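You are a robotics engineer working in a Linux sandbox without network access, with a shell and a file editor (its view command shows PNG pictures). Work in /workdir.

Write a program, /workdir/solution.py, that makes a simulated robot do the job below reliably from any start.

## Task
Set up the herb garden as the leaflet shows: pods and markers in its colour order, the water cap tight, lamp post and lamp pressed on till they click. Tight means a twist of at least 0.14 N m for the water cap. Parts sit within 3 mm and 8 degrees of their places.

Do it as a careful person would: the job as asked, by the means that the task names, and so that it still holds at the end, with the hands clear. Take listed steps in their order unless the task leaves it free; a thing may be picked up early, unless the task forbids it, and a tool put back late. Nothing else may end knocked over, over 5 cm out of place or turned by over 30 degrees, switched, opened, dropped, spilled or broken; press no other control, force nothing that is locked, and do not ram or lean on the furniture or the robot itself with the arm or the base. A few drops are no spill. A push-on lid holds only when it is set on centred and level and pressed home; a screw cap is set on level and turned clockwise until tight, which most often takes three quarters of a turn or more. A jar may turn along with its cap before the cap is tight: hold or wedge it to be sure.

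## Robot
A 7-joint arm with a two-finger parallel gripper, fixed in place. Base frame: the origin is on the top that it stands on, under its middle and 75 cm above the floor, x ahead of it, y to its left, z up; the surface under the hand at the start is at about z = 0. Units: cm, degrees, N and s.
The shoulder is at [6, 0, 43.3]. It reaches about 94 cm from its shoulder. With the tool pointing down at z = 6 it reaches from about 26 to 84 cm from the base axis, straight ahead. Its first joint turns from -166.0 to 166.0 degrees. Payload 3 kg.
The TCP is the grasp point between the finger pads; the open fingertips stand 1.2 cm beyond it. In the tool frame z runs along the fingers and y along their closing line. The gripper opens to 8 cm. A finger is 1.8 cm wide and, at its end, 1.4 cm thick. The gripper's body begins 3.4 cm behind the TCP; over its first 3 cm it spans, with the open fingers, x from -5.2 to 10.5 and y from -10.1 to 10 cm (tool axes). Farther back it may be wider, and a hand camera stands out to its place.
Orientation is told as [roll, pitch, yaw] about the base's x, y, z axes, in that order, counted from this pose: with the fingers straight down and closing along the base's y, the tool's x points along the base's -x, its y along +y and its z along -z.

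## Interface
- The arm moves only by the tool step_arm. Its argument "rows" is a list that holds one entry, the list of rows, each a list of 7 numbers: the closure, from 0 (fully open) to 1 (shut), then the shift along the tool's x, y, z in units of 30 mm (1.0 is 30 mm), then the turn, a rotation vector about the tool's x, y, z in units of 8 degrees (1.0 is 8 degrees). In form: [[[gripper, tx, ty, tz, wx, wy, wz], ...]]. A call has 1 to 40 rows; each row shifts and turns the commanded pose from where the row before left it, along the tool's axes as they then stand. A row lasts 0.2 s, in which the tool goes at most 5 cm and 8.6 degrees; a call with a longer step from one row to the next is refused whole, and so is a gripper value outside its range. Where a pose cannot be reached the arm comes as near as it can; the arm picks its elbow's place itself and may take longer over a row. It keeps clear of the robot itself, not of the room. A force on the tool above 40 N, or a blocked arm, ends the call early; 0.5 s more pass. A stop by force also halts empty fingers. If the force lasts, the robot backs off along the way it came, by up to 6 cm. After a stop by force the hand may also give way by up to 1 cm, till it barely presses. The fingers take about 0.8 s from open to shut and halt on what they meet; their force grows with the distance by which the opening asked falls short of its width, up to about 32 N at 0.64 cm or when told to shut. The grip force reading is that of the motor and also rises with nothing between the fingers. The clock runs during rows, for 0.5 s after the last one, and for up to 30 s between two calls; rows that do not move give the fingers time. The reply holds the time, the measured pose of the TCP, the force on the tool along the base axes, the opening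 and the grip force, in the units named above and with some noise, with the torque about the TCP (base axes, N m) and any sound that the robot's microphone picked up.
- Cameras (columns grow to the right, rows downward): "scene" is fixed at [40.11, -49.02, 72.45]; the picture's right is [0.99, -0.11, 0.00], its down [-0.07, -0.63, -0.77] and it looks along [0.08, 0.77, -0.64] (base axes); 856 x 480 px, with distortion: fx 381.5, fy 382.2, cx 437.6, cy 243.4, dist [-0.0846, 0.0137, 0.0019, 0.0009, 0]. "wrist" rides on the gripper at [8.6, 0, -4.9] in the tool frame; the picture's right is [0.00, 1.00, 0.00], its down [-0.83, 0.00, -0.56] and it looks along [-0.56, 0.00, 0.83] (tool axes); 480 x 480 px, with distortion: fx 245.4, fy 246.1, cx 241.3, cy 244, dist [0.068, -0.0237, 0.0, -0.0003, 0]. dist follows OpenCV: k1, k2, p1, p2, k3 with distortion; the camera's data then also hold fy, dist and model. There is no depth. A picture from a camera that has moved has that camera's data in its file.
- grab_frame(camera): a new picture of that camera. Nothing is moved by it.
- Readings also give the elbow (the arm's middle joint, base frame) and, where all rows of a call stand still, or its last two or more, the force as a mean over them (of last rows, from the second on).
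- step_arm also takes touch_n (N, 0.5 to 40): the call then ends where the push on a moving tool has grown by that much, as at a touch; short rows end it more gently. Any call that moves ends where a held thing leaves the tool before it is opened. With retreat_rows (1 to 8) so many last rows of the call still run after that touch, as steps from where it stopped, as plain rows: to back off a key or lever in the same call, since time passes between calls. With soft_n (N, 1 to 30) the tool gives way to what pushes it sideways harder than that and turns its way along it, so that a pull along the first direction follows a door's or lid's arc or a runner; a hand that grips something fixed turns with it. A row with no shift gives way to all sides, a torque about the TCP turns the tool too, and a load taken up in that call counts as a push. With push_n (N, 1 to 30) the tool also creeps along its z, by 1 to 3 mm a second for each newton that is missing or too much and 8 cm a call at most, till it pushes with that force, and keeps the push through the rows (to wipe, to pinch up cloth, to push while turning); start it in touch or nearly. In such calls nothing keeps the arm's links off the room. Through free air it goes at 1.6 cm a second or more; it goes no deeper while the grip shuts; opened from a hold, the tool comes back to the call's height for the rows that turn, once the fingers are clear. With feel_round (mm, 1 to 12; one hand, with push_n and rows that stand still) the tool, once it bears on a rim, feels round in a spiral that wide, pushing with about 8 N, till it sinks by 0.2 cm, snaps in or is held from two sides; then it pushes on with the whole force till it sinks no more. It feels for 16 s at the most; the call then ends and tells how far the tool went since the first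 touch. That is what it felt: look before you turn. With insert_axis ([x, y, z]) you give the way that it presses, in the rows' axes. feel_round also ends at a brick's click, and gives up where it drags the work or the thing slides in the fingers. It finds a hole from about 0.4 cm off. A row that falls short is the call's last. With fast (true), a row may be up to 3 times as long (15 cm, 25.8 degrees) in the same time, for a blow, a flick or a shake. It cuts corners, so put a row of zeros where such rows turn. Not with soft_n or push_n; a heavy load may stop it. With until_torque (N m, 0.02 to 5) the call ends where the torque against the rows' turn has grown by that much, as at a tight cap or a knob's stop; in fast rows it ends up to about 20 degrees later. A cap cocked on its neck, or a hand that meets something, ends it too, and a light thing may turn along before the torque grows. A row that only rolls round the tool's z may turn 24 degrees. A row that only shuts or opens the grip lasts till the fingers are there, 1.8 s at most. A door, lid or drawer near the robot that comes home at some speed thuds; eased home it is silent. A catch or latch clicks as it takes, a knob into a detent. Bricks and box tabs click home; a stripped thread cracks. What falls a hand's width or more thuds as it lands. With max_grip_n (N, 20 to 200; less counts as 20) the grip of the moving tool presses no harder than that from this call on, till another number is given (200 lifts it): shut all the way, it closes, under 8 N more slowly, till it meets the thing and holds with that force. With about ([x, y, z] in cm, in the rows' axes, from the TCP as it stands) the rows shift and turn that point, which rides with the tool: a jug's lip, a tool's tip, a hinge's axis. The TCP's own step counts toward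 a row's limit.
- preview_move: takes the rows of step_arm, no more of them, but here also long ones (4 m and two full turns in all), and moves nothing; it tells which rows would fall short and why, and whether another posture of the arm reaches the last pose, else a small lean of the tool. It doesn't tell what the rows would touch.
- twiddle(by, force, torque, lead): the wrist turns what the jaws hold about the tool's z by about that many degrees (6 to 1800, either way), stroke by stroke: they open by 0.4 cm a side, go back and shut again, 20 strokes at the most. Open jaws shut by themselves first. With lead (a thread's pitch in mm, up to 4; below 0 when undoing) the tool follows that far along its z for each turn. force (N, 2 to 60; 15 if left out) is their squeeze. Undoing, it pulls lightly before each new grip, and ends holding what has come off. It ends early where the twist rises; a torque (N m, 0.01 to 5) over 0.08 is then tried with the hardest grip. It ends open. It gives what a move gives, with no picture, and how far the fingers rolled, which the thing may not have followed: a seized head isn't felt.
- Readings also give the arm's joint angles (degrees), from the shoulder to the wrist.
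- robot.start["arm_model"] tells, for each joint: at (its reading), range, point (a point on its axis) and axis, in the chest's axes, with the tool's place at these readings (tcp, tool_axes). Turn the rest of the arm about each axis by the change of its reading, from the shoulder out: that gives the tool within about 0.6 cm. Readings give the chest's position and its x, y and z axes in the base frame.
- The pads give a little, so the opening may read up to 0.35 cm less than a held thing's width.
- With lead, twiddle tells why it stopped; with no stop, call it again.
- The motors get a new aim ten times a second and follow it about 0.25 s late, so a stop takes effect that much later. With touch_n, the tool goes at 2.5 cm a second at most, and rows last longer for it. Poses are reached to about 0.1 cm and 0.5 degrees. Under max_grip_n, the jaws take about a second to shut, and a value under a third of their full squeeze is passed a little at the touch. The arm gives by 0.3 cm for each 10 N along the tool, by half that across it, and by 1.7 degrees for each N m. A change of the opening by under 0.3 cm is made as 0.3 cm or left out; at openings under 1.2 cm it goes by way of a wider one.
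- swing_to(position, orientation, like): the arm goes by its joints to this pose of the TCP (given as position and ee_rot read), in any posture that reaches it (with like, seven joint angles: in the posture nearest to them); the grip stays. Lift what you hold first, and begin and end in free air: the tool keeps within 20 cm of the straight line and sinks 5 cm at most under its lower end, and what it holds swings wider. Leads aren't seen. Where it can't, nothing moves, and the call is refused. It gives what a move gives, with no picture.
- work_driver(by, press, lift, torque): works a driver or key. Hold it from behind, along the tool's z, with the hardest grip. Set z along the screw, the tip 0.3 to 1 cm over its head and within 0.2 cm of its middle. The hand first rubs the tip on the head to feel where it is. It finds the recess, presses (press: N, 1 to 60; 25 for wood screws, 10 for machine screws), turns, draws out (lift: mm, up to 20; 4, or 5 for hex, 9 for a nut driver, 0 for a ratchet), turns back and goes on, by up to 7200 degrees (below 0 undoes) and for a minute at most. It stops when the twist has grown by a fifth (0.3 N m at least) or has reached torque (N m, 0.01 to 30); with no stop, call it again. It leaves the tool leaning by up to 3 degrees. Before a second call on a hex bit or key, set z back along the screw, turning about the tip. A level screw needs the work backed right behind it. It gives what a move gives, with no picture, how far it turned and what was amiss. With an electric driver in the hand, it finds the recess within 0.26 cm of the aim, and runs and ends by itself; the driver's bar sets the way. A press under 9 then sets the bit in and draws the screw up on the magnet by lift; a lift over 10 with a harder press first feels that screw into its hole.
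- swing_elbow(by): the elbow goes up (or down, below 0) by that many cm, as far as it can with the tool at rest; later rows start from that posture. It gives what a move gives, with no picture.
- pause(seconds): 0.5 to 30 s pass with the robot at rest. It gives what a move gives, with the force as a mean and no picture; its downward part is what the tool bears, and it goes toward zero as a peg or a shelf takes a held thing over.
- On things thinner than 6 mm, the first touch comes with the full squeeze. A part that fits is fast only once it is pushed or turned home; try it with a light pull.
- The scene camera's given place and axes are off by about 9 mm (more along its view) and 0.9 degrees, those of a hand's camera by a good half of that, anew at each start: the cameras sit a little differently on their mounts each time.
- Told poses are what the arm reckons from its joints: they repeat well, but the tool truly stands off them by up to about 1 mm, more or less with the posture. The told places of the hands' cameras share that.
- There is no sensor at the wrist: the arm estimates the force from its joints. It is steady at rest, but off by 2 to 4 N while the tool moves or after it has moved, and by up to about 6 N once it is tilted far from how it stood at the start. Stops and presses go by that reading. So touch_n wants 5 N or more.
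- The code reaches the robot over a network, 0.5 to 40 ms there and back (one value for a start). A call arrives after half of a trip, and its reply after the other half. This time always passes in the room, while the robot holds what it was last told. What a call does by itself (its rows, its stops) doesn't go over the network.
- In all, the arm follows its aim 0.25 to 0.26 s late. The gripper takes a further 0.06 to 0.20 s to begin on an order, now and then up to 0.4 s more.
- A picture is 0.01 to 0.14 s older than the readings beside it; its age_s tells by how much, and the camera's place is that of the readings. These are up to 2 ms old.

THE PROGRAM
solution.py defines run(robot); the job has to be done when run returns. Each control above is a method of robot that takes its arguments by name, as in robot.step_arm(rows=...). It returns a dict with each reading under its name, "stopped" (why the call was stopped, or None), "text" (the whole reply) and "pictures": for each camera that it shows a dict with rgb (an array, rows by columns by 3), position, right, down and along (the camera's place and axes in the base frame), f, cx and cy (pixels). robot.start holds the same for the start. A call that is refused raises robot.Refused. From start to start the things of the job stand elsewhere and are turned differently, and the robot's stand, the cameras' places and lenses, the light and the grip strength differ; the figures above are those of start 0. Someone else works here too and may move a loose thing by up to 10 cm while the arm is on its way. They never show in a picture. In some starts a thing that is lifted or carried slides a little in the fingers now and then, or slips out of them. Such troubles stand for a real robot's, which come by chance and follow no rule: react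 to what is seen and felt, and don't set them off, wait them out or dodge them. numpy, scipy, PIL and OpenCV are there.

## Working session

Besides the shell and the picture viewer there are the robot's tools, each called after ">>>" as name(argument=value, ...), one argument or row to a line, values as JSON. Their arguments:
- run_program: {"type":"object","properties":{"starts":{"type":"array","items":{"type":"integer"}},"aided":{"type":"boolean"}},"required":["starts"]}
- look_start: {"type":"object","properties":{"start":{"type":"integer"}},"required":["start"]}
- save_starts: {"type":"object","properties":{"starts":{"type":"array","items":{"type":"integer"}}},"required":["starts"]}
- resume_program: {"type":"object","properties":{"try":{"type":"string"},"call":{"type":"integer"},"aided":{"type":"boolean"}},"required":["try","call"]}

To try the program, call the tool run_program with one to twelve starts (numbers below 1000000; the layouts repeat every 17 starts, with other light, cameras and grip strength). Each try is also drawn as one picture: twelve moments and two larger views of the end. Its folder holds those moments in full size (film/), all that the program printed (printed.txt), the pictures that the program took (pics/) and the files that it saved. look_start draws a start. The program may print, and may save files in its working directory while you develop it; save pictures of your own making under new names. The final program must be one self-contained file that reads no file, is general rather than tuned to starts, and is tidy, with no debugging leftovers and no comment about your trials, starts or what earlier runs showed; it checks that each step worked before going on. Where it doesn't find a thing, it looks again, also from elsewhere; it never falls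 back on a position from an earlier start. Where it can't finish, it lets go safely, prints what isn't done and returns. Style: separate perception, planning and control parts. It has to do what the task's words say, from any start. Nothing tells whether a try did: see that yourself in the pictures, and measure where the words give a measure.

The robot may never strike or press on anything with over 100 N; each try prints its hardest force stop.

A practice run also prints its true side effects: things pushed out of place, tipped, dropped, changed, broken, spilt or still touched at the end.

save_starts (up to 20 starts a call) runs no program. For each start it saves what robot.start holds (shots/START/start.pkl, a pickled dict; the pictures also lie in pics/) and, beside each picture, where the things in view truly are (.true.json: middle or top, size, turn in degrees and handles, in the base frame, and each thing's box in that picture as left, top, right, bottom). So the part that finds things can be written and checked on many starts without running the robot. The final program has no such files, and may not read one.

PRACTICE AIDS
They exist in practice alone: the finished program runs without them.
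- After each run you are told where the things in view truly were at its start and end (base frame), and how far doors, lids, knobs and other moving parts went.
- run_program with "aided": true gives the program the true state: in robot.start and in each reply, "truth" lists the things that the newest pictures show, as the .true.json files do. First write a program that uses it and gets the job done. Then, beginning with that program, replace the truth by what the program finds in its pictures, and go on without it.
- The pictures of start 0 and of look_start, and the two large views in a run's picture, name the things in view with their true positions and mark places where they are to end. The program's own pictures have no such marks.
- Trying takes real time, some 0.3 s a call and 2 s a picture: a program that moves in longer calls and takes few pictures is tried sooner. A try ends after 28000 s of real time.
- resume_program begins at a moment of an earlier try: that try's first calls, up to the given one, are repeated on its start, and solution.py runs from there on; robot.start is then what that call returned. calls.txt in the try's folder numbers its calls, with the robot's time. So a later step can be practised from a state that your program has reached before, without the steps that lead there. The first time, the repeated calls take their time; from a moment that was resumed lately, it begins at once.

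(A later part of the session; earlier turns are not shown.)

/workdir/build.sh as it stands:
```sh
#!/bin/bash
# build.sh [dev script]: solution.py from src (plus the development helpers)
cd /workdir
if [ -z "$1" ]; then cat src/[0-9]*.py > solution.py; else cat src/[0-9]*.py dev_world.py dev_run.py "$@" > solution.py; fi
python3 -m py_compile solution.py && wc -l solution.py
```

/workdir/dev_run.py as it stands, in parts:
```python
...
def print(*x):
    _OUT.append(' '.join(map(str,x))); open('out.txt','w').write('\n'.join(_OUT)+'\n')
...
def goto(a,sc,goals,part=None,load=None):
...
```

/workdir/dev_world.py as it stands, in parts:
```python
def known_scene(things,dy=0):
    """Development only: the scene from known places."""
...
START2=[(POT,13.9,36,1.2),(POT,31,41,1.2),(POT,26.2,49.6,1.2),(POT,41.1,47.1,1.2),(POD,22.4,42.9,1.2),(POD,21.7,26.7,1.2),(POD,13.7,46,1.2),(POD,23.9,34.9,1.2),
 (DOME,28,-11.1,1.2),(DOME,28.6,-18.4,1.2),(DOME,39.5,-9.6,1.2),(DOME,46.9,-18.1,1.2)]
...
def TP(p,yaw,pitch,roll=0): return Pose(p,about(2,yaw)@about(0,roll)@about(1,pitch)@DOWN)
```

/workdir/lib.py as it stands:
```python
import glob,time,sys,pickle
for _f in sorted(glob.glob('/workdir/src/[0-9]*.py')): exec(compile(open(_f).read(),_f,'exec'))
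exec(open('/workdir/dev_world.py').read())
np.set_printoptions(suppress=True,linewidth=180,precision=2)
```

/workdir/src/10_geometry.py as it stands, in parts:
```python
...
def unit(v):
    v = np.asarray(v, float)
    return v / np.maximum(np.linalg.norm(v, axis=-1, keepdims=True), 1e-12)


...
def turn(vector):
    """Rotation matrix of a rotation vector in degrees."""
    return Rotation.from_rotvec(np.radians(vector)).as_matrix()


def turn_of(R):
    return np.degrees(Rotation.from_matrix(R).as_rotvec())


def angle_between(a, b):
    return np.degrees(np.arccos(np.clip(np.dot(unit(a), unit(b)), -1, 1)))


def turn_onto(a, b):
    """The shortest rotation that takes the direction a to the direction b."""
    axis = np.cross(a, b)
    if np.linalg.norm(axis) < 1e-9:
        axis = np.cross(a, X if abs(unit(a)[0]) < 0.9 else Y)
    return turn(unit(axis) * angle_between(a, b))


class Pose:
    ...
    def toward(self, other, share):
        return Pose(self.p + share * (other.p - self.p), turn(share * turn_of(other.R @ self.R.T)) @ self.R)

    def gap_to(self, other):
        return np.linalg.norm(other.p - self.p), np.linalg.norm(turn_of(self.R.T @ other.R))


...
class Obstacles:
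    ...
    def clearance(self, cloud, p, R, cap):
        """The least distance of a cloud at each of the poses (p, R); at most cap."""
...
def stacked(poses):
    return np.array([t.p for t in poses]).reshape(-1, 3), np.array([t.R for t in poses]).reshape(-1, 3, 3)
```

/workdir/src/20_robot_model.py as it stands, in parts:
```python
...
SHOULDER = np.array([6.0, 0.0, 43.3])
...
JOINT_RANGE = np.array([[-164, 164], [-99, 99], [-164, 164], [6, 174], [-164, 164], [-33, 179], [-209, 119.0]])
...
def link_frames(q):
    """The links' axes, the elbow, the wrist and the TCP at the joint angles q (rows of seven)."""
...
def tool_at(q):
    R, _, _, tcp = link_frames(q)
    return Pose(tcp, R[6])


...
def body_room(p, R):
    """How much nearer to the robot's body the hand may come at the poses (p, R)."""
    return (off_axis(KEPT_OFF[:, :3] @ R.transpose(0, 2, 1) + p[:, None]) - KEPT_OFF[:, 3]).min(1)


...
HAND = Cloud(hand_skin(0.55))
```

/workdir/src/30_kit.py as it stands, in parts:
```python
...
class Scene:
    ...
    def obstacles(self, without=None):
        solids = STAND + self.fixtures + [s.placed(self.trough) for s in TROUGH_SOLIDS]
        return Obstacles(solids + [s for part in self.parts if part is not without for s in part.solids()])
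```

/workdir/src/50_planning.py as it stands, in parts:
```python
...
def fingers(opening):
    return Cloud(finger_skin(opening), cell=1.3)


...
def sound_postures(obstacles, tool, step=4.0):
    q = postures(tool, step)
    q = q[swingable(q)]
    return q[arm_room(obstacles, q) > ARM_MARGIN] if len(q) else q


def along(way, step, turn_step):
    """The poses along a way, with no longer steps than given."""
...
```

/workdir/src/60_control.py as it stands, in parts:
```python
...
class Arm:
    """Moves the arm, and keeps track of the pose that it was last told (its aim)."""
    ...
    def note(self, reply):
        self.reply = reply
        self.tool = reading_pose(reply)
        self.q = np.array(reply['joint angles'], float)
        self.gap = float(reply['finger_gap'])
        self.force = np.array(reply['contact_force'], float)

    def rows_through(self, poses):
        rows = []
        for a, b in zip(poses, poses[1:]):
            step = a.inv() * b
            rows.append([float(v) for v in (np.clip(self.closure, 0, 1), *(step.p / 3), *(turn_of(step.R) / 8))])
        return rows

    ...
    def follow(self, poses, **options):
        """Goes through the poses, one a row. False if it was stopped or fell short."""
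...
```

```bash
cd /workdir && ls runs/*/sw.pkl; cat > tmp/t2.py <<'E'
exec(open('lib.py').read())
np.set_printoptions(precision=0,linewidth=200)
def sway(a,b):
    s=np.linspace(0,1,21)[:,None]; R,_,_,p=link_frames(a+s*(b-a)); R=R[6]
    u=R[0].T@Z; up=R@u
    e=np.degrees(np.arccos(np.clip((up*unit(up[0]+s*(up[-1]-up[0]))).sum(1),-1,1))).max()
    tilt=np.degrees(np.arccos(np.clip(up[:,2],-1,1)))
    return e,tilt.max(),tilt[-1]
for r in ('011','013'):
    D=pickle.load(open(glob.glob(f'runs/{r}*/sw.pkl')[0],'rb'))
    print(r,len(D)); print({d[5][:150] for d in D if d[2] is None})
    for q0,q,qa,t,ok,txt in D:
        e=sway(q0,q)
        if qa is None and e[0]<9: print('REF',q0,q,'%.1f %.1f %.1f'%e)
    for q0,q,qa,t,ok,txt in D:
        e=sway(q0,q)
        if qa is not None and (abs(q-qa).max()>8 or e[0]>8 or (abs(q[5])<10 and 50<abs(q[4])<130)): print('ok ',q0,q,qa-q,'%.1f %.1f %.1f'%e,'| %.1f %.1f'%sway(q0,qa)[:2],'t %.1f'%(t-abs(qa-q0).max()/45))
E
python3 tmp/t2.py
```

```text
runs/009_start2/sw.pkl
runs/011_start2/sw.pkl
runs/013_start2/sw.pkl
011 70
{'it found no way there; nothing moved'}
REF [  70.  -10.  -45.  162. -145.   -8.  -68.] [ -36.  -25.   32.  162. -149.  -21. -200.] 8.6 43.3 42.9
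REF [ -51.  -18.   72.  161. -142.  -30.   60.] [  21.   11.   17.  131. -157.  -28.  -68.] 7.1 19.7 19.0
REF [ -15.  -14.   50.  158. -150.  -26.  -44.] [-132.   -9.  100.  141. -157.  -23. -200.] 2.3 23.0 23.0
ok  [ 109.   24.  -61.  128. -158.  -23. -162.] [  71.  -10.  -46.  162. -145.   -8.  -68.] [-1.  0.  1. -0.  0. -0. -0.] 15.7 42.9 42.9 | 15.8 42.8 t 3.3
ok  [  16.    3.  -65.  152. -161.  -29. -112.] [-107.  -21.   65.  154. -122.  -21.  -48.] [ 1.  1. -1. -0. -1.  1.  1.] 11.2 18.7 16.6 | 10.8 18.6 t 2.1
013 130
{'it found no way there; nothing moved'}
REF [ -35.   19.   22.  156.  130.   -9. -165.] [ -19.    6.   20.  158.   82.    6. -108.] 4.1 17.4 17.4
REF [ -35.   19.   22.  156.  130.   -9. -165.] [ -22.    9.   20.  158.   92.    3. -119.] 2.8 15.5 15.5
REF [ -86.   16.  -75.  147.  -98.    5. -104.] [ -73.   19.  -86.  149. -118.    6. -156.] 6.1 43.8 43.8
REF [ -30.   18.  -47.  138. -150.  -21.    7.] [ 12.  16. -52. 145. -95.  -4. -22.] 2.4 15.0 15.0
REF [ -48.   15.  -60.  143. -118.  -12.   71.] [-53.   4. -51. 144. -55.  15.  87.] 4.6 25.0 25.0
REF [-102.   14.  -42.  137.  -70.   -5.  106.] [-109.   16.  -56.  138. -105.   -8.   54.] 4.1 45.2 45.2
ok  [ -35.   19.   22.  156.  130.   -9. -165.] [ -25.   11.   21.  157.  101.   -0. -131.] [ 2. -0. -2.  0.  0.  0. -0.] 1.6 12.8 12.8 | 1.7 12.8 t 1.0
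ok  [-96.   5.  46. 149.  31.  47. -54.] [-99.   2.  58. 149.  13.  46. -80.] [ 10.  -1. -10.  -0.   1.   0.  -1.] 1.8 13.2 13.2 | 1.8 13.3 t 0.8
ok  [-142.  -12.   68.  149.   -7.   49. -176.] [-146.  -11.   87.  152.  -13.   53. -196.] [ 12.   9. -13.  -1. -10.   3.   8.] 1.4 18.1 18.1 | 1.8 18.1 t 0.9
ok  [-144.   -2.   77.  152.   43.   40. -177.] [-157.   -1.   91.  150.  -26.   35. -141.] [ 11.   2. -11.  -0.  -4.   1.   2.] 5.7 37.9 37.9 | 6.1 38.0 t 0.8
ok  [-129.   14.   84.  152.  -73.   46. -204.] [-139.    2.   65.  152.  -60.   37.  -55.] [ 4. -1. -4.  0.  0. -0. -1.] 30.0 59.3 59.3 | 29.6 59.4 t 1.3
ok  [-150.   -6.   10.  156.  -20.   21. -104.] [-153.   -4.   12.  160.   25.   31.  -90.] [ 8. -0. -9.  0. -1. -0.  1.] 2.4 24.6 24.6 | 2.3 24.4 t 1.6
ok  [ -99.    4.   26.  153.   31.   27. -193.] [ -88.   -1.   15.  159.   64.   28. -161.] [-8.  0.  8. -0. -0.  0.  0.] 2.4 17.9 17.9 | 2.3 17.9 t 0.9
ok  [ -51.  -11.  -28.  152.   52.   37. -129.] [ -61.   -0.   15.  155.   24.   49. -149.] [ 15.  -0. -15.   0.   0.  -0.   0.] 3.1 15.8 15.8 | 2.6 15.7 t 1.3
ok  [ -45.   -0.   -0.  155.   24.   48. -149.] [ -57.   16.  -45.  144.   59.   17. -126.] [-1. -0.  1.  0. -1. -0.  1.] 8.9 25.4 25.4 | 8.9 25.4 t 1.0
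ok  [-100.   15.  -89.  153.   -1.   39. -167.] [-126.    2.  -42.  154.   66.   13.  -33.] [ 10.   1. -10.  -0.   2.   1.  -2.] 16.0 17.1 2.1 | 16.5 17.5 t 1.0
ok  [-97.   8.  -6. 149.  52.  15. -43.] [ -66.    4.    5.  146.   -7.   10. -121.] [ 1.  0. -1. -0. -1.  0.  1.] 17.8 38.3 38.3 | 17.7 38.2 t 1.7
ok  [ -78.    7.   -5.  146.    3.    0. -122.] [ -54.    9.    8.  153.  -39.  -13. -164.] [ 2.  0. -3. -1. -7.  0.  6.] 11.8 28.6 28.6 | 11.8 28.4 t 1.9
ok  [ -53.   10.    5.  152.  -46.  -12. -158.] [ -57.   13.   11.  154.  -48.   -9. -184.] [  1.   1.  -3.  -2. -12.  -0.  11.] 0.8 12.0 12.0 | 0.8 11.8 t 0.9
ok  [ -70.   12.   -5.  150.  -43.  -17. -150.] [ -84.   12.   -4.  143.  -18.  -13. -200.] [  6.   0.  -8.  -1. -10.  -0.  10.] 1.3 22.6 22.6 | 1.1 22.7 t 1.7
ok  [ -69.   14.  -45.  140.  -39.   -5. -166.] [ -77.   13.  -82.  148.  -54.    4. -140.] [-1. -1.  1. -0. -2.  0.  1.] 1.2 4.0 4.0 | 1.1 4.0 t 1.8
ok  [ -78.   13.  -82.  147.  -56.    4. -139.] [-74.  15. -77. 152. -76.   4. -91.] [-0. -0. -0. -0. -0. -0.  0.] 0.5 8.7 8.7 | 0.4 8.7 t 1.6
ok  [-74.  15. -77. 152. -77.   4. -91.] [ -73.   15.  -70.  150.  -87.    6. -122.] [ 1.  0. -1.  0.  1. -0. -1.] 2.3 20.9 20.9 | 2.3 20.8 t 0.7
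ok  [ -73.   16.  -71.  150.  -86.    6. -122.] [ -87.   16.  -75.  147.  -98.    5. -104.] [ 1.  1. -0.  0.  0. -0. -0.] 0.6 8.1 8.1 | 0.6 8.0 t 1.5
ok  [ -86.   16.  -75.  147.  -98.    5. -104.] [ -80.   20.  -83.  152.  -57.    5. -115.] [-0. -1.  0. -0. -1.  0.  1.] 1.1 10.9 10.9 | 1.1 11.0 t 0.9
ok  [ -93.   19.  -87.  154.  -35.    5. -135.] [-117.   13.  -70.  150.  -29.   19.  -51.] [ 1.  0. -0. -0.  2.  0. -1.] 9.5 30.8 30.8 | 9.5 30.6 t 1.5
ok  [-137.   30.  -49.  136.  -64.   14. -148.] [-139.   28.  -55.  139.  -72.    6. -160.] [ 0.  0. -0. -0. -1. -0.  1.] 0.1 5.2 5.2 | 0.1 5.2 t 0.8
ok  [-139.   28.  -55.  138.  -73.    6. -159.] [-134.   31.  -68.  137.  -67.   -4. -128.] [-0. -0.  0. -0. -0. -0. -0.] 1.7 27.3 27.3 | 1.7 27.2 t 0.8
ok  [-134.   31.  -68.  136.  -67.   -4. -128.] [-130.   31.  -49.  134.  -85.    4.  -70.] [ 2.  1. -2.  0.  1. -1. -0.] 0.7 20.6 20.6 | 0.5 20.4 t 0.8
ok  [-128.   32.  -51.  134.  -85.    3.  -70.] [-132.   35.  -58.  138. -118.   -5.    1.] [-1. -1.  1.  1.  2.  1. -3.] 2.4 18.5 18.5 | 2.3 18.6 t 0.8
ok  [ -74.   22.  -67.  144. -156.    0.   40.] [ -67.   18.  -51.  138. -126.   -5.   17.] [-0. -1.  0.  1.  2.  1. -3.] 0.7 12.9 12.9 | 0.6 12.8 t 0.8
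ok  [-110.  -14.  -42.  159. -135.  -20.   54.] [-106.   -7.  -61.  155. -122.    3.  105.] [ 3. -1. -4.  1.  1.  1. -2.] 4.7 10.5 10.5 | 4.4 10.4 t 0.8
ok  [-103.   -8.  -65.  156. -121.    4.  103.] [ -72.   -6.  -68.  157. -112.   -2.   87.] [-2.  1.  2. -0.  0. -1.  0.] 0.6 3.9 3.9 | 0.6 4.0 t 1.0
ok  [ -74.   -5.  -66.  156. -112.   -3.   87.] [-82.  11. -25. 156.  -7. -10. -98.] [  2.   0.  -5.  -0. -11.  -0.   9.] 9.4 38.8 38.8 | 9.9 38.9 t 3.2
ok  [-80.  11. -30. 156. -18. -10. -88.] [-82.   5. -39. 153. -84.   2. -86.] [ 4.  0. -4. -0.  0. -1. -0.] 3.8 26.9 26.9 | 3.6 26.8 t 0.8
ok  [-119.    2.  -25.  154.  -47.    7.  -76.] [-124.   -0.  -20.  154.  -91.    4.  -18.] [ 7.  0. -8.  0.  1.  0. -1.] 0.5 12.2 12.2 | 0.6 12.0 t 0.8
ok  [-117.   -0.  -28.  154.  -90.    4.  -19.] [-91.   8. -42. 144. -14.   8.  24.] [-1. -0.  1. -0. -1.  0.  1.] 9.1 40.9 40.9 | 9.0 40.8 t 2.0
ok  [-107.   14.  -24.  137.   -3.   -4.   86.] [-107.   13.  -36.  136.  -73.   -4.  108.] [ 5.  1. -5.  1.  3. -1. -2.] 0.9 26.3 26.3 | 0.7 26.2 t 0.8
ok  [-102.   14.  -42.  137.  -70.   -5.  106.] [-119.   19.  -48.  131.  -87.   -4.  104.] [-1. -0.  1. -0. -1.  0.  1.] 1.1 16.4 16.4 | 1.1 16.2 t 1.6
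ok  [-120.   19.  -47.  131.  -88.   -4.  105.] [-147.   24.  -28.  124.  -53.   -7.   39.] [ 1.  0. -1.  1.  2. -0. -2.] 1.0 14.1 14.1 | 1.0 14.1 t 1.6
ok  [-146.   24.  -28.  124.  -51.   -7.   37.] [-131.   31.  -42.  124.  -26.   -7.  106.] [ 0.  0.  1.  0.  6.  0. -6.] 8.8 47.0 47.0 | 8.8 46.7 t 1.1
ok  [-139.   52.  -46.  121.  -18.  -11.   77.] [-113.   48.  -38.  119.   -9.  -12.   54.] [  0.   0.  -2.  -1. -11.   0.  11.] 0.7 2.2 2.2 | 0.7 2.1 t 0.9
ok  [-118.   64.  -45.  115.  -27.   -3.   13.] [-143.   60.  -40.  119.  -71.   -2.   43.] [ 1.  1. -1.  0.  2. -1. -1.] 0.9 10.9 10.9 | 0.9 10.9 t 0.8
ok  [-58.  39. -45. 113.  52.  28.  56.] [-38.  31. -52. 121.  91.  10.  85.] [-1. -1.  1.  0. -1. -0.  1.] 2.1 35.1 35.1 | 2.1 34.8 t 1.0
ok  [-46.  27. -43. 126. 104.  14.  71.] [-64.  27.   4. 120.  74.  10.  26.] [ 10.  -0. -23.   3.  14.   2.  20.] 10.4 25.4 25.4 | 3.2 15.8 t 1.0
ok  [-54.  27. -19. 123.  89.  12.  46.] [-52.  21.   1. 119.  71.  18. -18.] [ 1. -0. -2. -0.  1.  0. -1.] 8.8 33.5 33.5 | 8.8 33.7 t 1.0
```

```bash
cd /workdir && cat > tmp/t2.py <<'E'
exec(open('lib.py').read())
np.set_printoptions(precision=0,linewidth=220)
def feats(a,b):
    s=np.linspace(0,1,31)[:,None]; q=a+s*(b-a); R,_,_,p=link_frames(q); R=R[6]
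    A,B=Pose(p[0],R[0]),Pose(p[-1],R[-1])
    rot=max(np.linalg.norm(turn_of(A.toward(B,x).R.T@r)) for x,r in zip(s[:,0],R))
    g=R[:,2]   # world up in tool frame
    ang=lambda u,v: np.degrees(np.arccos(np.clip((u*v).sum(-1),-1,1)))
    gl=ang(g,unit(g[0]+s*(g[-1]-g[0]))).max()
    ex=(ang(g,g[0])+ang(g,g[-1])-ang(g[0],g[-1])).max()
    ex2=ang(g,g[0]).max()-ang(g[0],g[-1])
    tl=ang(R[:,:,2],-Z)
    dev=np.linalg.norm(p-p[0]-s*(p[-1]-p[0]),axis=1).max()
    return rot,gl,ex,ex2,ang(g[0],g[-1]),tl[0],tl[-1],tl.max()-max(tl[0],tl[-1]),dev,min(p[0,2],p[-1,2])-p[:,2].min(),np.linalg.norm(p[-1]-p[0]),A.gap_to(B)[1]
print('rot gl ex ex2 g01 tl0 tl1 tlx dev sink dist ang')
rows=[]
for r in ('011','013'):
    D=pickle.load(open(glob.glob(f'runs/{r}*/sw.pkl')[0],'rb'))
    for q0,q,qa,t,ok,txt in D:
        f=feats(q0,q if qa is None else qa); rows.append((r,qa is None,q0,q,f,t-abs(q-q0).max()/45))
for r,ref,q0,q,f,t in rows:
    if ref and f[1]<14: print(r,'REF',q0,q,' '.join('%5.1f'%v for v in f))
print()
for r,ref,q0,q,f,t in sorted(rows,key=lambda x:-x[4][1]):
    if not ref and f[1]>7: print(r,'ok ',q0,q,' '.join('%5.1f'%v for v in f),'t %.1f'%t)
print([ (r,sum(1 for x in rows if x[0]==r and x[1]),sum(1 for x in rows if x[0]==r)) for r in ('011','013')])
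E
python3 tmp/t2.py
```

```text
rot gl ex ex2 g01 tl0 tl1 tlx dev sink dist ang
011 REF [  86.   16.  -33.  134. -164.  -32. -159.] [-104.  -11.   96.  150. -158.  -29.  -16.] 179.7  12.3  22.9  11.4   1.6   0.6   1.0  11.5   7.5   0.0  31.1 149.3
011 REF [  86.   16.  -33.  134. -164.  -32. -159.] [   1.  -18.   46.  153. -159.  -28. -184.]  11.6  11.9  14.4   0.3  12.3   0.6  12.8   0.3   3.9   0.0   9.2  18.3
011 REF [  70.  -10.  -45.  162. -145.   -8.  -68.] [ 72. -10. -20. 152. -31.  38. -76.]  13.2  13.2  21.0   5.0   5.6  21.5  15.9  10.4   7.4   0.0  14.9  85.6
011 REF [ -86.   -3.   54.  156. -143.  -22.  -91.] [ -86.   36.  117.  164.  -57.   41. -124.]  10.9  10.7  16.6   3.1   5.3  12.9   7.6   8.3   9.3   2.0  29.4   5.4
011 REF [ -86.   -3.   54.  156. -143.  -22.  -91.] [ -84.  -15.   25.  164. -139.  -24.  104.] 180.0  11.9   8.8   0.0  27.1  12.9  14.2   0.0   0.9   0.0  12.2 136.1
011 REF [ -86.   -3.   54.  156. -143.  -22.  -91.] [ -72.   -2.   43.  153. -158.  -30.   80.]   3.1  11.3   9.4   0.2  21.8  12.9   9.0   0.0   0.2   0.0   2.8 154.4
011 REF [ -15.  -14.   50.  158. -150.  -26.  -44.] [-132.   -9.  100.  141. -157.  -23. -200.]   5.7  10.7   8.1   0.0  23.0   7.3  15.8   0.0   6.2   0.0  37.5  99.5
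011 REF [  16.    3.  -65.  152. -161.  -29. -112.] [ -86.  -36.   58.  162. -151.  -29.   28.]  12.0   7.5   6.0   0.0  14.5   6.0  20.5   0.0   7.8   0.0   5.7 128.6
013 REF [ -35.   19.   22.  156.  130.   -9. -165.] [ -19.    6.   20.  158.   82.    6. -108.]   3.9   3.6   1.0   0.0  17.4   0.2  17.4   0.0   2.5   0.0  17.2  19.0
013 REF [ -35.   19.   22.  156.  130.   -9. -165.] [ -22.    9.   20.  158.   92.    3. -119.]   2.6   2.4   0.5   0.0  15.5   0.2  15.6   0.0   1.6   0.0  14.0  16.5
013 REF [ -78.   13.  -82.  147.  -56.    4. -139.] [ -39.   21.  -55.  138. -142.    3. -141.]   7.0  10.6   4.2   0.0  47.6  32.5  37.1   0.3   7.5   0.0  49.8 148.2
013 REF [ -86.   16.  -75.  147.  -98.    5. -104.] [ -73.   19.  -86.  149. -118.    6. -156.]   0.5   6.0   1.5   0.0  43.8  36.2  40.3   0.0   0.2   0.2   2.9  75.1
013 REF [ -30.   18.  -47.  138. -150.  -21.    7.] [ 12.  16. -52. 145. -95.  -4. -22.]   2.8   2.6   0.3   0.0  15.0  11.5  25.7   0.0   2.8   0.2  27.5  18.5
013 REF [ -48.   15.  -60.  143. -118.  -12.   71.] [-53.   4. -51. 144. -55.  15.  87.]   4.6   9.0   5.6   0.0  25.0  23.2  28.7   3.7   2.9   0.0  11.1  82.5
013 REF [ -59.   10.  -40.  147. -125.  -21.   85.] [ -91.   -2.   14.  151. -137.  -27.  -53.]   5.3  13.1   8.3   0.0  33.4  16.3  20.5   0.5   1.7   0.0  17.2 170.8
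013 REF [-102.   14.  -42.  137.  -70.   -5.  106.] [-109.   16.  -56.  138. -105.   -8.   54.]   2.8   8.7   3.0   0.0  45.2  34.4  30.8   0.0   1.0   0.0  20.4  72.0

013 ok  [-129.   14.   84.  152.  -73.   46. -204.] [-139.    2.   65.  152.  -60.   37.  -55.] 179.1  23.2  14.7   0.0  59.4  30.6  30.3   0.0   1.2   0.6  20.7 177.9 t 1.3
013 ok  [-100.   15.  -89.  153.   -1.   39. -167.] [-126.    2.  -42.  154.   66.   13.  -33.]  17.1  18.0  33.8  15.3   2.2  20.1  21.5   0.0   2.8   1.4  17.2 177.2 t 1.0
013 ok  [-112.   16.  -51.  152.  -45.   10.  -45.] [-137.   30.  -49.  136.  -65.   14. -148.]   5.9  16.8   8.5   0.0  54.3  22.2  39.0   0.0   1.3   0.0  21.9 107.9 t 1.4
011 ok  [ 109.   24.  -61.  128. -158.  -23. -162.] [  71.  -10.  -46.  162. -145.   -8.  -68.]   2.9  16.4  10.6   0.0  42.8  21.3  21.5   0.0   2.4   0.6  15.4 140.4 t 3.3
013 ok  [-97.   8.  -6. 149.  52.  15. -43.] [ -66.    4.    5.  146.   -7.   10. -121.]   3.5  15.2  10.3   0.0  38.2  17.6  20.6   0.0   4.7   0.0  40.0 176.2 t 1.7
013 ok  [-135.   12.  -22.  151.   40.    9.  -16.] [-120.   -9.  -25.  153.   67.   16. -165.]   7.0  11.7   5.3   0.0  36.1  10.6  33.3   0.0   1.0   0.0  17.3 134.9 t 1.3
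013 ok  [-135.   -2.   74.  151.  -23.   56. -187.] [-156.  -10.   85.  153.   74.   52. -136.]   8.5  11.6  14.8   0.1  10.3  32.1  40.0   0.0   4.0   0.9   8.5 142.5 t 1.6
013 ok  [-141.   60.  -41.  119.  -69.   -3.   42.] [-102.   54.  -43.  116.    5.    7.   50.]   7.0  10.6   4.6   0.0  44.1  32.8  34.4   2.3   4.7   0.0  38.6  56.7 t 1.1
013 ok  [-117.   -0.  -28.  154.  -90.    4.  -19.] [-91.   8. -42. 144. -14.   8.  24.]   0.7  10.0   4.4   0.0  40.8  26.7  24.0   0.0   0.9   0.0  12.1 106.0 t 1.9
013 ok  [-43.  20.  -3. 119.  76.  19. -22.] [-74.  18. -20. 123.  -7.  26. -19.]   6.6   8.9   2.8   0.0  51.5  39.0  16.4   0.0   5.6   0.0  50.6  55.0 t 1.0
011 ok  [  51.   -4.  -97.  158. -152.  -28. -127.] [ -77.  -16.   54.  156. -160.  -30.   12.]   6.4   8.8   9.8   0.0  10.9  17.4   6.5   1.0   3.8   0.0   3.7 108.1 t 2.0
013 ok  [ -74.   -5.  -66.  156. -112.   -3.   87.] [-82.  11. -25. 156.  -7. -10. -98.]   1.8   8.8   3.6   0.0  38.9  25.7  24.4   0.0   2.8   0.0  15.4 112.8 t 3.0
013 ok  [-111.   53.  -39.  115.  -15.  -10.   68.] [-118.   63.  -45.  115.  -29.   -3.   14.]   2.9   8.5   2.4   0.0  54.6  38.4  39.8   0.0   0.7   0.0  19.5  70.0 t 0.9
011 ok  [ -76.  -16.   54.  156. -160.  -30.   13.] [  50.  -18.  -80.  160. -140.  -19. -112.]   5.3   8.5   4.8   0.0  24.1   6.5  30.6   0.0   4.4   0.0  10.1  98.1 t 1.9
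011 ok  [ -86.   -3.   54.  156. -143.  -22.  -91.] [ -49.  -17.   71.  161. -145.  -29.   64.]   5.7   8.2   7.2   1.5  13.2  12.9   0.4   0.0   2.9   0.0  20.7  99.6 t 1.4
011 ok  [  16.    3.  -65.  152. -161.  -29. -112.] [-107.  -21.   65.  154. -122.  -21.  -48.]   7.7   7.4   3.4   1.7  16.8   6.0  22.8   1.7   5.8   0.0  11.4  90.8 t 2.1
[('011', 60, 70), ('013', 9, 130)]
```

```bash
cd /workdir && cat >> tmp/t2.py <<'E'
import re
print('=====')
for r in ('013','011'):
  D=pickle.load(open(glob.glob(f'runs/{r}*/sw.pkl')[0],'rb'))
  for k,(q0,q,qa,t,ok,txt) in enumerate(D):
    f=feats(q0,q if qa is None else qa); g=re.search(r'finger_gap: (\S+)',txt)
    if r=='011' and qa is None and k>25: continue
    if r=='013' and qa is not None and (f[5]>17 or f[6]<14) : continue
    print(k,'REF' if qa is None else 'ok ',g and g.group(1),'tilt %.1f -> %.1f (+%.1f) gl %.1f'%(f[5],f[6],f[7],f[1]),tool_at(q).p)
E
python3 tmp/t2.py | sed -n '/=====/,$p'; grep -n "" runs/011*/out.txt | head; tail -3 runs/011*/calls.txt; head -c 1500 runs/011*/printed.txt
```

```text
=====
0 REF None tilt 0.2 -> 17.4 (+0.0) gl 3.6 [43. -5. 19.]
1 REF None tilt 0.2 -> 15.6 (+0.0) gl 2.4 [41. -8. 17.]
3 ok  4.24 tilt 13.0 -> 29.3 (+0.0) gl 1.8 [ 39. -21.  22.]
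7 ok  4.24 tilt 16.1 -> 36.3 (+0.0) gl 4.4 [ 23. -37.  29.]
19 ok  4.24 tilt 15.8 -> 35.7 (+0.0) gl 0.5 [ 16. -33.  24.]
27 ok  4.24 tilt 12.6 -> 17.7 (+0.0) gl 2.8 [-33.  -6.  26.]
29 ok  4.24 tilt 10.6 -> 33.3 (+0.0) gl 11.7 [-33. -25.  31.]
31 ok  4.24 tilt 10.7 -> 15.5 (+0.0) gl 0.4 [ 19. -39.  21.]
32 ok  4.24 tilt 15.5 -> 26.1 (+0.0) gl 2.3 [ 19. -35.  21.]
38 ok  4.24 tilt 16.2 -> 31.5 (+0.0) gl 1.0 [-41.  -8.  26.]
41 ok  4.24 tilt 6.5 -> 20.1 (+0.0) gl 4.3 [-30.  11.  23.]
44 REF None tilt 17.6 -> 28.9 (+0.0) gl 14.3 [  8. -48.  30.]
56 REF None tilt 32.5 -> 37.1 (+0.3) gl 10.6 [  2. -46.  22.]
60 REF None tilt 36.2 -> 40.3 (+0.0) gl 6.0 [-34. -15.  24.]
74 REF None tilt 11.5 -> 25.7 (+0.0) gl 2.6 [ 44. -24.  21.]
77 ok  4.24 tilt 9.3 -> 23.2 (+0.0) gl 3.0 [  0. -42.  23.]
78 REF None tilt 23.2 -> 28.7 (+3.7) gl 9.0 [ -5. -50.  29.]
83 ok  4.24 tilt 10.8 -> 14.3 (+0.0) gl 0.2 [ 19. -20.  20.]
84 ok  4.24 tilt 14.3 -> 16.3 (+0.0) gl 2.3 [ 11. -36.  22.]
85 REF None tilt 16.3 -> 20.5 (+0.5) gl 13.1 [ 25. -27.  28.]
86 ok  4.24 tilt 16.3 -> 23.9 (+0.0) gl 2.0 [-18. -18.  27.]
98 REF None tilt 34.4 -> 30.8 (+0.0) gl 8.7 [-39. -21.  25.]
114 ok  4.24 tilt 15.8 -> 18.1 (+0.0) gl 0.2 [ -9. -64.  24.]
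121 ok  4.24 tilt 16.4 -> 22.9 (+0.0) gl 4.4 [  4. -55.  21.]
124 ok  4.27 tilt 12.9 -> 15.7 (+0.0) gl 1.0 [ 15. -57.  31.]
125 ok  4.27 tilt 15.7 -> 18.2 (+0.0) gl 2.0 [  1. -63.  31.]
0 REF None tilt 0.2 -> 0.3 (+22.8) gl 23.0 [25. 30. 25.]
1 REF None tilt 0.6 -> 1.0 (+11.5) gl 12.3 [33. -1. 24.]
2 REF None tilt 0.6 -> 12.8 (+0.3) gl 11.9 [23. 22. 29.]
3 REF None tilt 0.6 -> 35.5 (+0.0) gl 14.9 [26. 33. 24.]
4 ok  3.13 tilt 0.6 -> 21.3 (+0.0) gl 1.1 [35. 33. 25.]
5 REF None tilt 21.3 -> 0.8 (+17.1) gl 38.4 [28. 29. 26.]
6 REF None tilt 21.3 -> 6.2 (+15.1) gl 39.2 [25. 27. 25.]
7 REF None tilt 21.3 -> 31.4 (+0.0) gl 17.9 [ 32. -16.  29.]
8 REF None tilt 21.3 -> 4.6 (+20.7) gl 39.3 [28. 27. 25.]
9 REF None tilt 21.3 -> 6.0 (+11.6) gl 47.6 [30. 27. 25.]
10 REF None tilt 21.3 -> 1.7 (+15.5) gl 45.5 [36. 27. 27.]
11 REF None tilt 21.3 -> 11.5 (+14.2) gl 36.6 [24. 39. 28.]
12 REF None tilt 21.3 -> 5.4 (+10.1) gl 34.3 [24. 35. 27.]
13 REF None tilt 21.3 -> 11.5 (+15.8) gl 34.2 [25. 34. 28.]
14 REF None tilt 21.3 -> 36.8 (+9.8) gl 43.5 [34. 22. 26.]
15 REF None tilt 21.3 -> 20.8 (+17.2) gl 45.1 [31. 25. 29.]
16 REF None tilt 21.3 -> 4.5 (+16.7) gl 47.7 [34. 19. 24.]
17 REF None tilt 21.3 -> 2.6 (+11.3) gl 44.9 [38. 22. 29.]
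18 REF None tilt 21.3 -> 2.9 (+15.7) gl 41.1 [39. 43. 29.]
19 REF None tilt 21.3 -> 0.1 (+17.2) gl 50.1 [26. 26. 24.]
20 REF None tilt 21.3 -> 8.3 (+10.1) gl 46.8 [37. 22. 27.]
21 REF None tilt 21.3 -> 9.5 (+0.0) gl 15.1 [ 29. -10.  26.]
22 REF None tilt 21.3 -> 4.5 (+19.8) gl 52.1 [29. 36. 25.]
23 REF None tilt 21.3 -> 11.5 (+16.5) gl 44.7 [27. 27. 26.]
24 ok  3.13 tilt 21.3 -> 21.5 (+0.0) gl 16.4 [27. 20. 24.]
25 REF None tilt 21.5 -> 15.9 (+10.4) gl 13.2 [34. 32. 30.]
33 ok  3.13 tilt 21.5 -> 12.9 (+0.0) gl 4.4 [33. -6. 24.]
37 ok  3.13 tilt 12.9 -> 0.4 (+0.0) gl 8.2 [24. 12. 23.]
43 ok  3.13 tilt 0.4 -> 7.3 (+0.0) gl 3.6 [23. 18. 25.]
60 ok  3.13 tilt 7.3 -> 17.4 (+1.1) gl 5.6 [28. -9. 24.]
61 ok  3.13 tilt 17.4 -> 6.5 (+1.0) gl 8.8 [30. -8. 27.]
62 ok  3.13 tilt 6.5 -> 30.6 (+0.0) gl 8.5 [36.  0. 27.]
64 ok  3.13 tilt 30.6 -> 6.0 (+0.0) gl 3.5 [ 26. -16.  24.]
68 ok  3.13 tilt 6.0 -> 22.8 (+1.7) gl 7.4 [ 37. -18.  27.]
152 268.6 s swing_to
153 270.6 s swing_to
154 275.6 s swing_togrep: runs/011*/out.txt: No such file or directory
```

```bash
cd /workdir && cat > tmp/t3.py <<'E'
exec(open('lib.py').read())
np.set_printoptions(precision=0,linewidth=220)
def jac(q):
    R,el,wr,tcp=link_frames(q)
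    ax=[Z,R[0][:,1],R[1][:,2],R[2][:,1],R[3][:,2],R[4][:,1],R[5][:,2]]
    pt=[SHOULDER]*3+[el,wr,wr,tcp]
    return np.array([np.r_[np.cross(a,tcp-p)/100,a] for a,p in zip(ax,pt)]).T,Pose(tcp,R[6])
def ik(q,T,n=25):
    for _ in range(n):
        J,t=jac(q); e=np.r_[(T.p-t.p)/100,np.radians(turn_of(T.R@t.R.T))]
        if abs(e).max()<2e-4: break
        q=np.clip(q+np.clip(np.degrees(J.T@np.linalg.solve(J@J.T+1e-5*np.eye(6),e)),-10,10),JOINT_RANGE[:,0]-2,JOINT_RANGE[:,1]+2)
    return q,abs(e).max()
def feats(a,b):
    A,B=tool_at(a),tool_at(b); ss=np.linspace(0,1,21); dev=0; err=0; zd=0; smin=9
    q=a; jump=0
    for s in ss[1:]:
        l=a+s*(b-a); t=tool_at(l)
        z=turn(s*turn_of(turn_onto(A.R[:,2],B.R[:,2])))@A.R[:,2]
        zd=max(zd,angle_between(z,t.R[:,2])); smin=min(smin,np.linalg.svd(jac(l)[0])[1][-1])
        q,e=ik(q,A.toward(B,s)); err=max(err,e)
    return zd,smin,err,abs(q-b).max(),abs(b-a).max()
rows=[]
for r in ('011','013'):
    for k,(q0,q,qa,t,ok,txt) in enumerate(pickle.load(open(glob.glob(f'runs/{r}*/sw.pkl')[0],'rb'))): rows.append((r,k,qa is None,q0,q if qa is None else qa,t))
for a,b in [([-89.9,12.7,52.2,155.3,148.4,-19.4,-138.3],[-83,1,63,158,116,-3,-97]),([-88,5.4,61.6,151.2,143.7,-7.1,-131.7],[-79,-8,73,157,97,11,-72]),([-95,13.6,86.2,147.4,125.8,-9.2,-113.3],[-83,-6,86,155,90,11,-65]),
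 ([-34.2,16.5,40.4,152.4,75.4,-6.9,-131.8],[-14,15,50,144,148,-19,-157]),([-25.6,20.4,15.6,143.8,44.8,-.5,-53],[-21,19,27,142,102,-14,-111]),([-58.6,11.6,59.6,160,141.2,-7.7,-44.2],[-63,2,71,162,145,1,-94]),([-92.1,-19.4,105.6,145.5,-86.6,-24.6,-101.4],[-69,-12,101,143,-32,-16,-105]),([-26.1,-1.8,68.9,146.7,57.9,-11.6,-106.2],[-22,5,59,149,107,-15,-117])]:
    rows.append(('x',0,True,np.array(a,float),np.array(b,float),0))
out=[(r,k,ref,a,b,feats(a,b),t) for r,k,ref,a,b,t in rows]
print('zd smin err enddev dq')
for r,k,ref,a,b,f,t in out:
    if ref and f[0]<12: print('REF',r,k,a,b,'%.1f %.3f %.4f %.0f %.0f'%f)
for r,k,ref,a,b,f,t in sorted(out,key=lambda x:-x[5][3])[:90]:
    if not ref and (f[3]>20 or f[0]>5): print('ok ',r,k,a,b,'%.1f %.3f %.4f %.0f %.0f'%f,'t %.1f'%t)
E
python3 tmp/t3.py
```

```text
zd smin err enddev dq
REF 011 2 [  86.   16.  -33.  134. -164.  -32. -159.] [   1.  -18.   46.  153. -159.  -28. -184.] 11.2 0.088 0.0019 171 85
REF 011 7 [ 109.   24.  -61.  128. -158.  -23. -162.] [  23.  -18.  -82.  155. -147.  -25. -108.] 8.9 0.024 0.0246 84 85
REF 011 21 [ 109.   24.  -61.  128. -158.  -23. -162.] [ -58.  -11.   25.  158. -158.  -25.  -48.] 9.7 0.092 2.4534 110 167
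REF 011 30 [  70.  -10.  -45.  162. -145.   -8.  -68.] [ -36.  -25.   32.  162. -149.  -21. -200.] 8.1 0.028 0.0075 22 132
REF 011 34 [ -86.   -3.   54.  156. -143.  -22.  -91.] [ -86.   36.  117.  164.  -57.   41. -124.] 10.7 0.012 0.0214 104 86
REF 011 35 [ -86.   -3.   54.  156. -143.  -22.  -91.] [ -84.  -15.   25.  164. -139.  -24.  104.] 0.8 0.042 0.1418 315 195
REF 011 36 [ -86.   -3.   54.  156. -143.  -22.  -91.] [ -72.   -2.   43.  153. -158.  -30.   80.] 0.6 0.040 0.0074 40 171
REF 011 38 [ -51.  -18.   72.  161. -142.  -30.   60.] [  21.   11.   17.  131. -157.  -28.  -68.] 6.8 0.059 0.0002 124 128
REF 011 47 [ -15.  -14.   50.  158. -150.  -26.  -44.] [  75.    7. -122.  157. -150.  -29.   72.] 10.5 0.013 0.7844 283 172
REF 011 57 [ -15.  -14.   50.  158. -150.  -26.  -44.] [-132.   -9.  100.  141. -157.  -23. -200.] 1.9 0.035 0.0033 6 156
REF 011 69 [-106.  -20.   64.  154. -123.  -20.  -47.] [-133.   17.   87.  165. -137.  -20.   48.] 5.0 0.003 0.0022 31 95
REF 013 0 [ -35.   19.   22.  156.  130.   -9. -165.] [ -19.    6.   20.  158.   82.    6. -108.] 4.1 0.024 0.0002 70 57
REF 013 1 [ -35.   19.   22.  156.  130.   -9. -165.] [ -22.    9.   20.  158.   92.    3. -119.] 2.8 0.024 0.0002 54 45
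REF 013 44 [-97.   8.  -6. 149.  52.  15. -43.] [ -79.   -1.    0.  153.   50.   -2. -144.] 1.5 0.027 0.0002 8 102
REF 013 56 [ -78.   13.  -82.  147.  -56.    4. -139.] [ -39.   21.  -55.  138. -142.    3. -141.] 6.9 0.049 0.0185 88 86
REF 013 60 [ -86.   16.  -75.  147.  -98.    5. -104.] [ -73.   19.  -86.  149. -118.    6. -156.] 0.3 0.046 0.0001 11 52
REF 013 74 [ -30.   18.  -47.  138. -150.  -21.    7.] [ 12.  16. -52. 145. -95.  -4. -22.] 2.6 0.021 0.0000 55 54
REF 013 78 [ -48.   15.  -60.  143. -118.  -12.   71.] [-53.   4. -51. 144. -55.  15.  87.] 6.9 0.020 2.8072 219 63
REF 013 85 [ -59.   10.  -40.  147. -125.  -21.   85.] [ -91.   -2.   14.  151. -137.  -27.  -53.] 3.3 0.050 0.0000 30 138
REF 013 98 [-102.   14.  -42.  137.  -70.   -5.  106.] [-109.   16.  -56.  138. -105.   -8.   54.] 0.7 0.018 0.0000 16 52
REF x 0 [ -90.   13.   52.  155.  148.  -19. -138.] [-83.   1.  63. 158. 116.  -3. -97.] 3.7 0.005 0.0002 43 41
REF x 0 [ -88.    5.   62.  151.  144.   -7. -132.] [-79.  -8.  73. 157.  97.  11. -72.] 5.1 0.007 0.0002 65 60
REF x 0 [ -95.   14.   86.  147.  126.   -9. -113.] [-83.  -6.  86. 155.  90.  11. -65.] 3.6 0.003 0.0000 46 48
REF x 0 [ -34.   16.   40.  152.   75.   -7. -132.] [ -14.   15.   50.  144.  148.  -19. -157.] 3.7 0.005 0.0000 115 73
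REF x 0 [-26.  20.  16. 144.  45.  -0. -53.] [ -21.   19.   27.  142.  102.  -14. -111.] 2.8 0.001 0.0001 58 58
REF x 0 [-59.  12.  60. 160. 141.  -8. -44.] [-63.   2.  71. 162. 145.   1. -94.] 0.3 0.005 0.0002 29 50
REF x 0 [ -92.  -19.  106.  146.  -87.  -25. -101.] [ -69.  -12.  101.  143.  -32.  -16. -105.] 2.7 0.046 0.0000 25 55
REF x 0 [ -26.   -2.   69.  147.   58.  -12. -106.] [ -22.    5.   59.  149.  107.  -15. -117.] 1.8 0.001 0.0002 43 49
ok  013 22 [-129.   14.   84.  152.  -73.   46. -204.] [-135.    2.   61.  152.  -60.   36.  -56.] 1.6 0.046 2.1672 155 148 t 4.6
ok  011 33 [  70.  -10.  -45.  162. -145.   -8.  -68.] [ -86.   -3.   54.  156. -143.  -22.  -91.] 5.4 0.025 0.0000 119 156 t 5.6
ok  011 24 [ 109.   24.  -61.  128. -158.  -23. -162.] [  70.  -10.  -45.  162. -145.   -8.  -68.] 4.2 0.017 0.0050 104 93 t 5.4
ok  013 90 [ -74.   -5.  -66.  156. -112.   -3.   87.] [-80.  11. -30. 156. -18. -10. -88.] 1.6 0.013 0.0001 90 175 t 7.1
ok  011 60 [ -15.  -14.   50.  158. -150.  -26.  -44.] [  51.   -4.  -97.  158. -152.  -28. -127.] 5.6 0.015 0.0000 69 147 t 5.9
ok  013 3 [-29. -12.  20. 168.  37.  15. -69.] [-93.   4.  53. 153.  48.  37. -62.] 6.1 0.109 0.0002 51 64 t 2.6
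ok  011 68 [  16.    3.  -65.  152. -161.  -29. -112.] [-106.  -20.   64.  154. -123.  -20.  -47.] 12.3 0.047 0.0150 48 129 t 5.0
ok  013 97 [-107.   14.  -24.  137.   -3.   -4.   86.] [-102.   14.  -42.  137.  -70.   -5.  106.] 0.7 0.038 0.0001 46 67 t 2.3
ok  011 62 [ -76.  -16.   54.  156. -160.  -30.   13.] [  49.  -17.  -80.  160. -139.  -19. -114.] 9.0 0.047 0.0000 46 133 t 4.9
ok  013 71 [-133.   34.  -57.  139. -116.   -4.   -2.] [ -74.   22.  -67.  144. -156.    0.   40.] 4.2 0.065 0.0000 46 59 t 2.5
ok  013 111 [-141.   60.  -41.  119.  -69.   -3.   42.] [-103.   54.  -43.  116.    4.    7.   50.] 4.5 0.094 0.0000 44 73 t 2.7
ok  013 91 [-80.  11. -30. 156. -18. -10. -88.] [-78.   5. -42. 153. -84.   1. -87.] 2.8 0.038 0.0002 44 66 t 2.3
ok  013 18 [-144.   -2.   77.  152.   43.   40. -177.] [-147.    1.   80.  150.  -29.   36. -139.] 6.3 0.017 0.0002 39 72 t 2.4
ok  013 33 [ -96.   -1.   24.  159.   64.   28. -161.] [ -54.   -5.  -12.  159.   46.   44. -152.] 1.2 0.137 0.0002 39 42 t 1.9
ok  013 29 [-135.   12.  -22.  151.   40.    9.  -16.] [-114.  -10.  -32.  154.   64.   16. -163.] 1.9 0.064 0.0000 39 146 t 4.6
ok  013 110 [-118.   64.  -45.  115.  -27.   -3.   13.] [-141.   60.  -41.  119.  -69.   -3.   42.] 0.8 0.083 0.0001 38 42 t 1.7
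ok  013 2 [ -35.   19.   22.  156.  130.   -9. -165.] [ -23.   11.   19.  157.  102.    0. -131.] 1.7 0.025 0.0001 38 34 t 1.8
ok  013 47 [ -78.    7.   -5.  146.    3.    0. -122.] [ -53.   10.    5.  152.  -46.  -12. -158.] 4.5 0.030 0.0000 38 49 t 3.0
ok  013 69 [-134.   31.  -68.  136.  -67.   -4. -128.] [-128.   32.  -51.  134.  -85.    3.  -70.] 0.4 0.065 0.0001 36 58 t 2.1
ok  013 63 [ -93.   19.  -87.  154.  -35.    5. -135.] [-117.   13.  -70.  150.  -27.   19.  -52.] 0.9 0.058 0.0002 35 84 t 3.4
ok  013 125 [-87.  10.   6. 130. -14.  26. -78.] [ -77.   17.  -18.  122.   21.   25. -173.] 1.9 0.186 0.0000 35 96 t 3.1
ok  013 42 [-100.   15.  -89.  153.   -1.   39. -167.] [-117.    3.  -52.  154.   67.   14.  -34.] 5.2 0.039 0.0000 33 133 t 4.0
ok  013 12 [-142.  -11.   58.  151.    2.   64. -102.] [-93.   2.  70. 149.  21.  46. -99.] 3.4 0.053 0.0001 32 49 t 2.2
```

```bash
cd /workdir && cat > ex/a.py <<'E'
def run(robot):
    a=Arm(robot); sc=known_scene(START2); O=sc.obstacles(); out=[]
    rng=np.random.default_rng(1)
    def rec(kind,poses):
        q0=a.q; t0=a.reply['time_s']; aim=a.aim
        pv=robot.preview_move(rows=[a.rows_through([aim]+poses)])['text'] if kind=='move' else ''
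        ok=a.follow(poses); out.append((kind,q0,[(t.p,t.R) for t in [aim]+poses],a.q,a.reply['time_s']-t0,ok,a.reply['text'],pv)); pickle.dump(out,open('tr.pkl','wb'))
    def rand():
        while True:
            p=np.array([rng.uniform(18,44),rng.uniform(-22,45),rng.uniform(22,28)])
            if np.hypot(p[0]-17.5,p[1]-19.7)<12: continue
            t=TP(p,rng.uniform(-180,180),rng.normal(0,12))
            if body_room(*stacked([t]))[0]>2: return t
    for n in range(9):
        while True:
            q=sound_postures(O,rand()); q=q[(abs(q[:,4])>110)==(n%3!=2)]
            q=q[(abs(q[:,2])<80)&(q[:,1]>-20)] if len(q) else q
            if len(q):
                try: goto(a,sc,q[[rng.integers(len(q))]]); break
                except Exception as e: print(e)
        rec('still',[a.aim]*5)
        for m in range(2):
            while True:
                t=rand()
                if a.aim.gap_to(t)[1]>110 or a.aim.gap_to(t)[0]<12: continue
                way=along([a.aim,t],2.5,6); p,R=stacked(way)
                if body_room(p,R).min()>1 and O.clearance(HAND,p,R,3).min()>2 and O.clearance(fingers(8.0),p,R,3).min()>2: break
            for k in range(1,len(way),4):
                rec('move',way[k:k+4])
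                if not out[-1][5]: break
        if n%3==0:
            for by in (-3,6):
                q0=a.q
                try: a.note(robot.swing_elbow(by=by)); print('elbow',by,q0,a.q,a.reply['text'][-300:])
                except Exception as e: print(e)
E
./build.sh ex/t.py ex/a.py
```

```text
989 solution.py
```

>>> run_program(
  starts=[2],
  aided=true,
)

```text
start 2: the simulator could not run this start; take another
```

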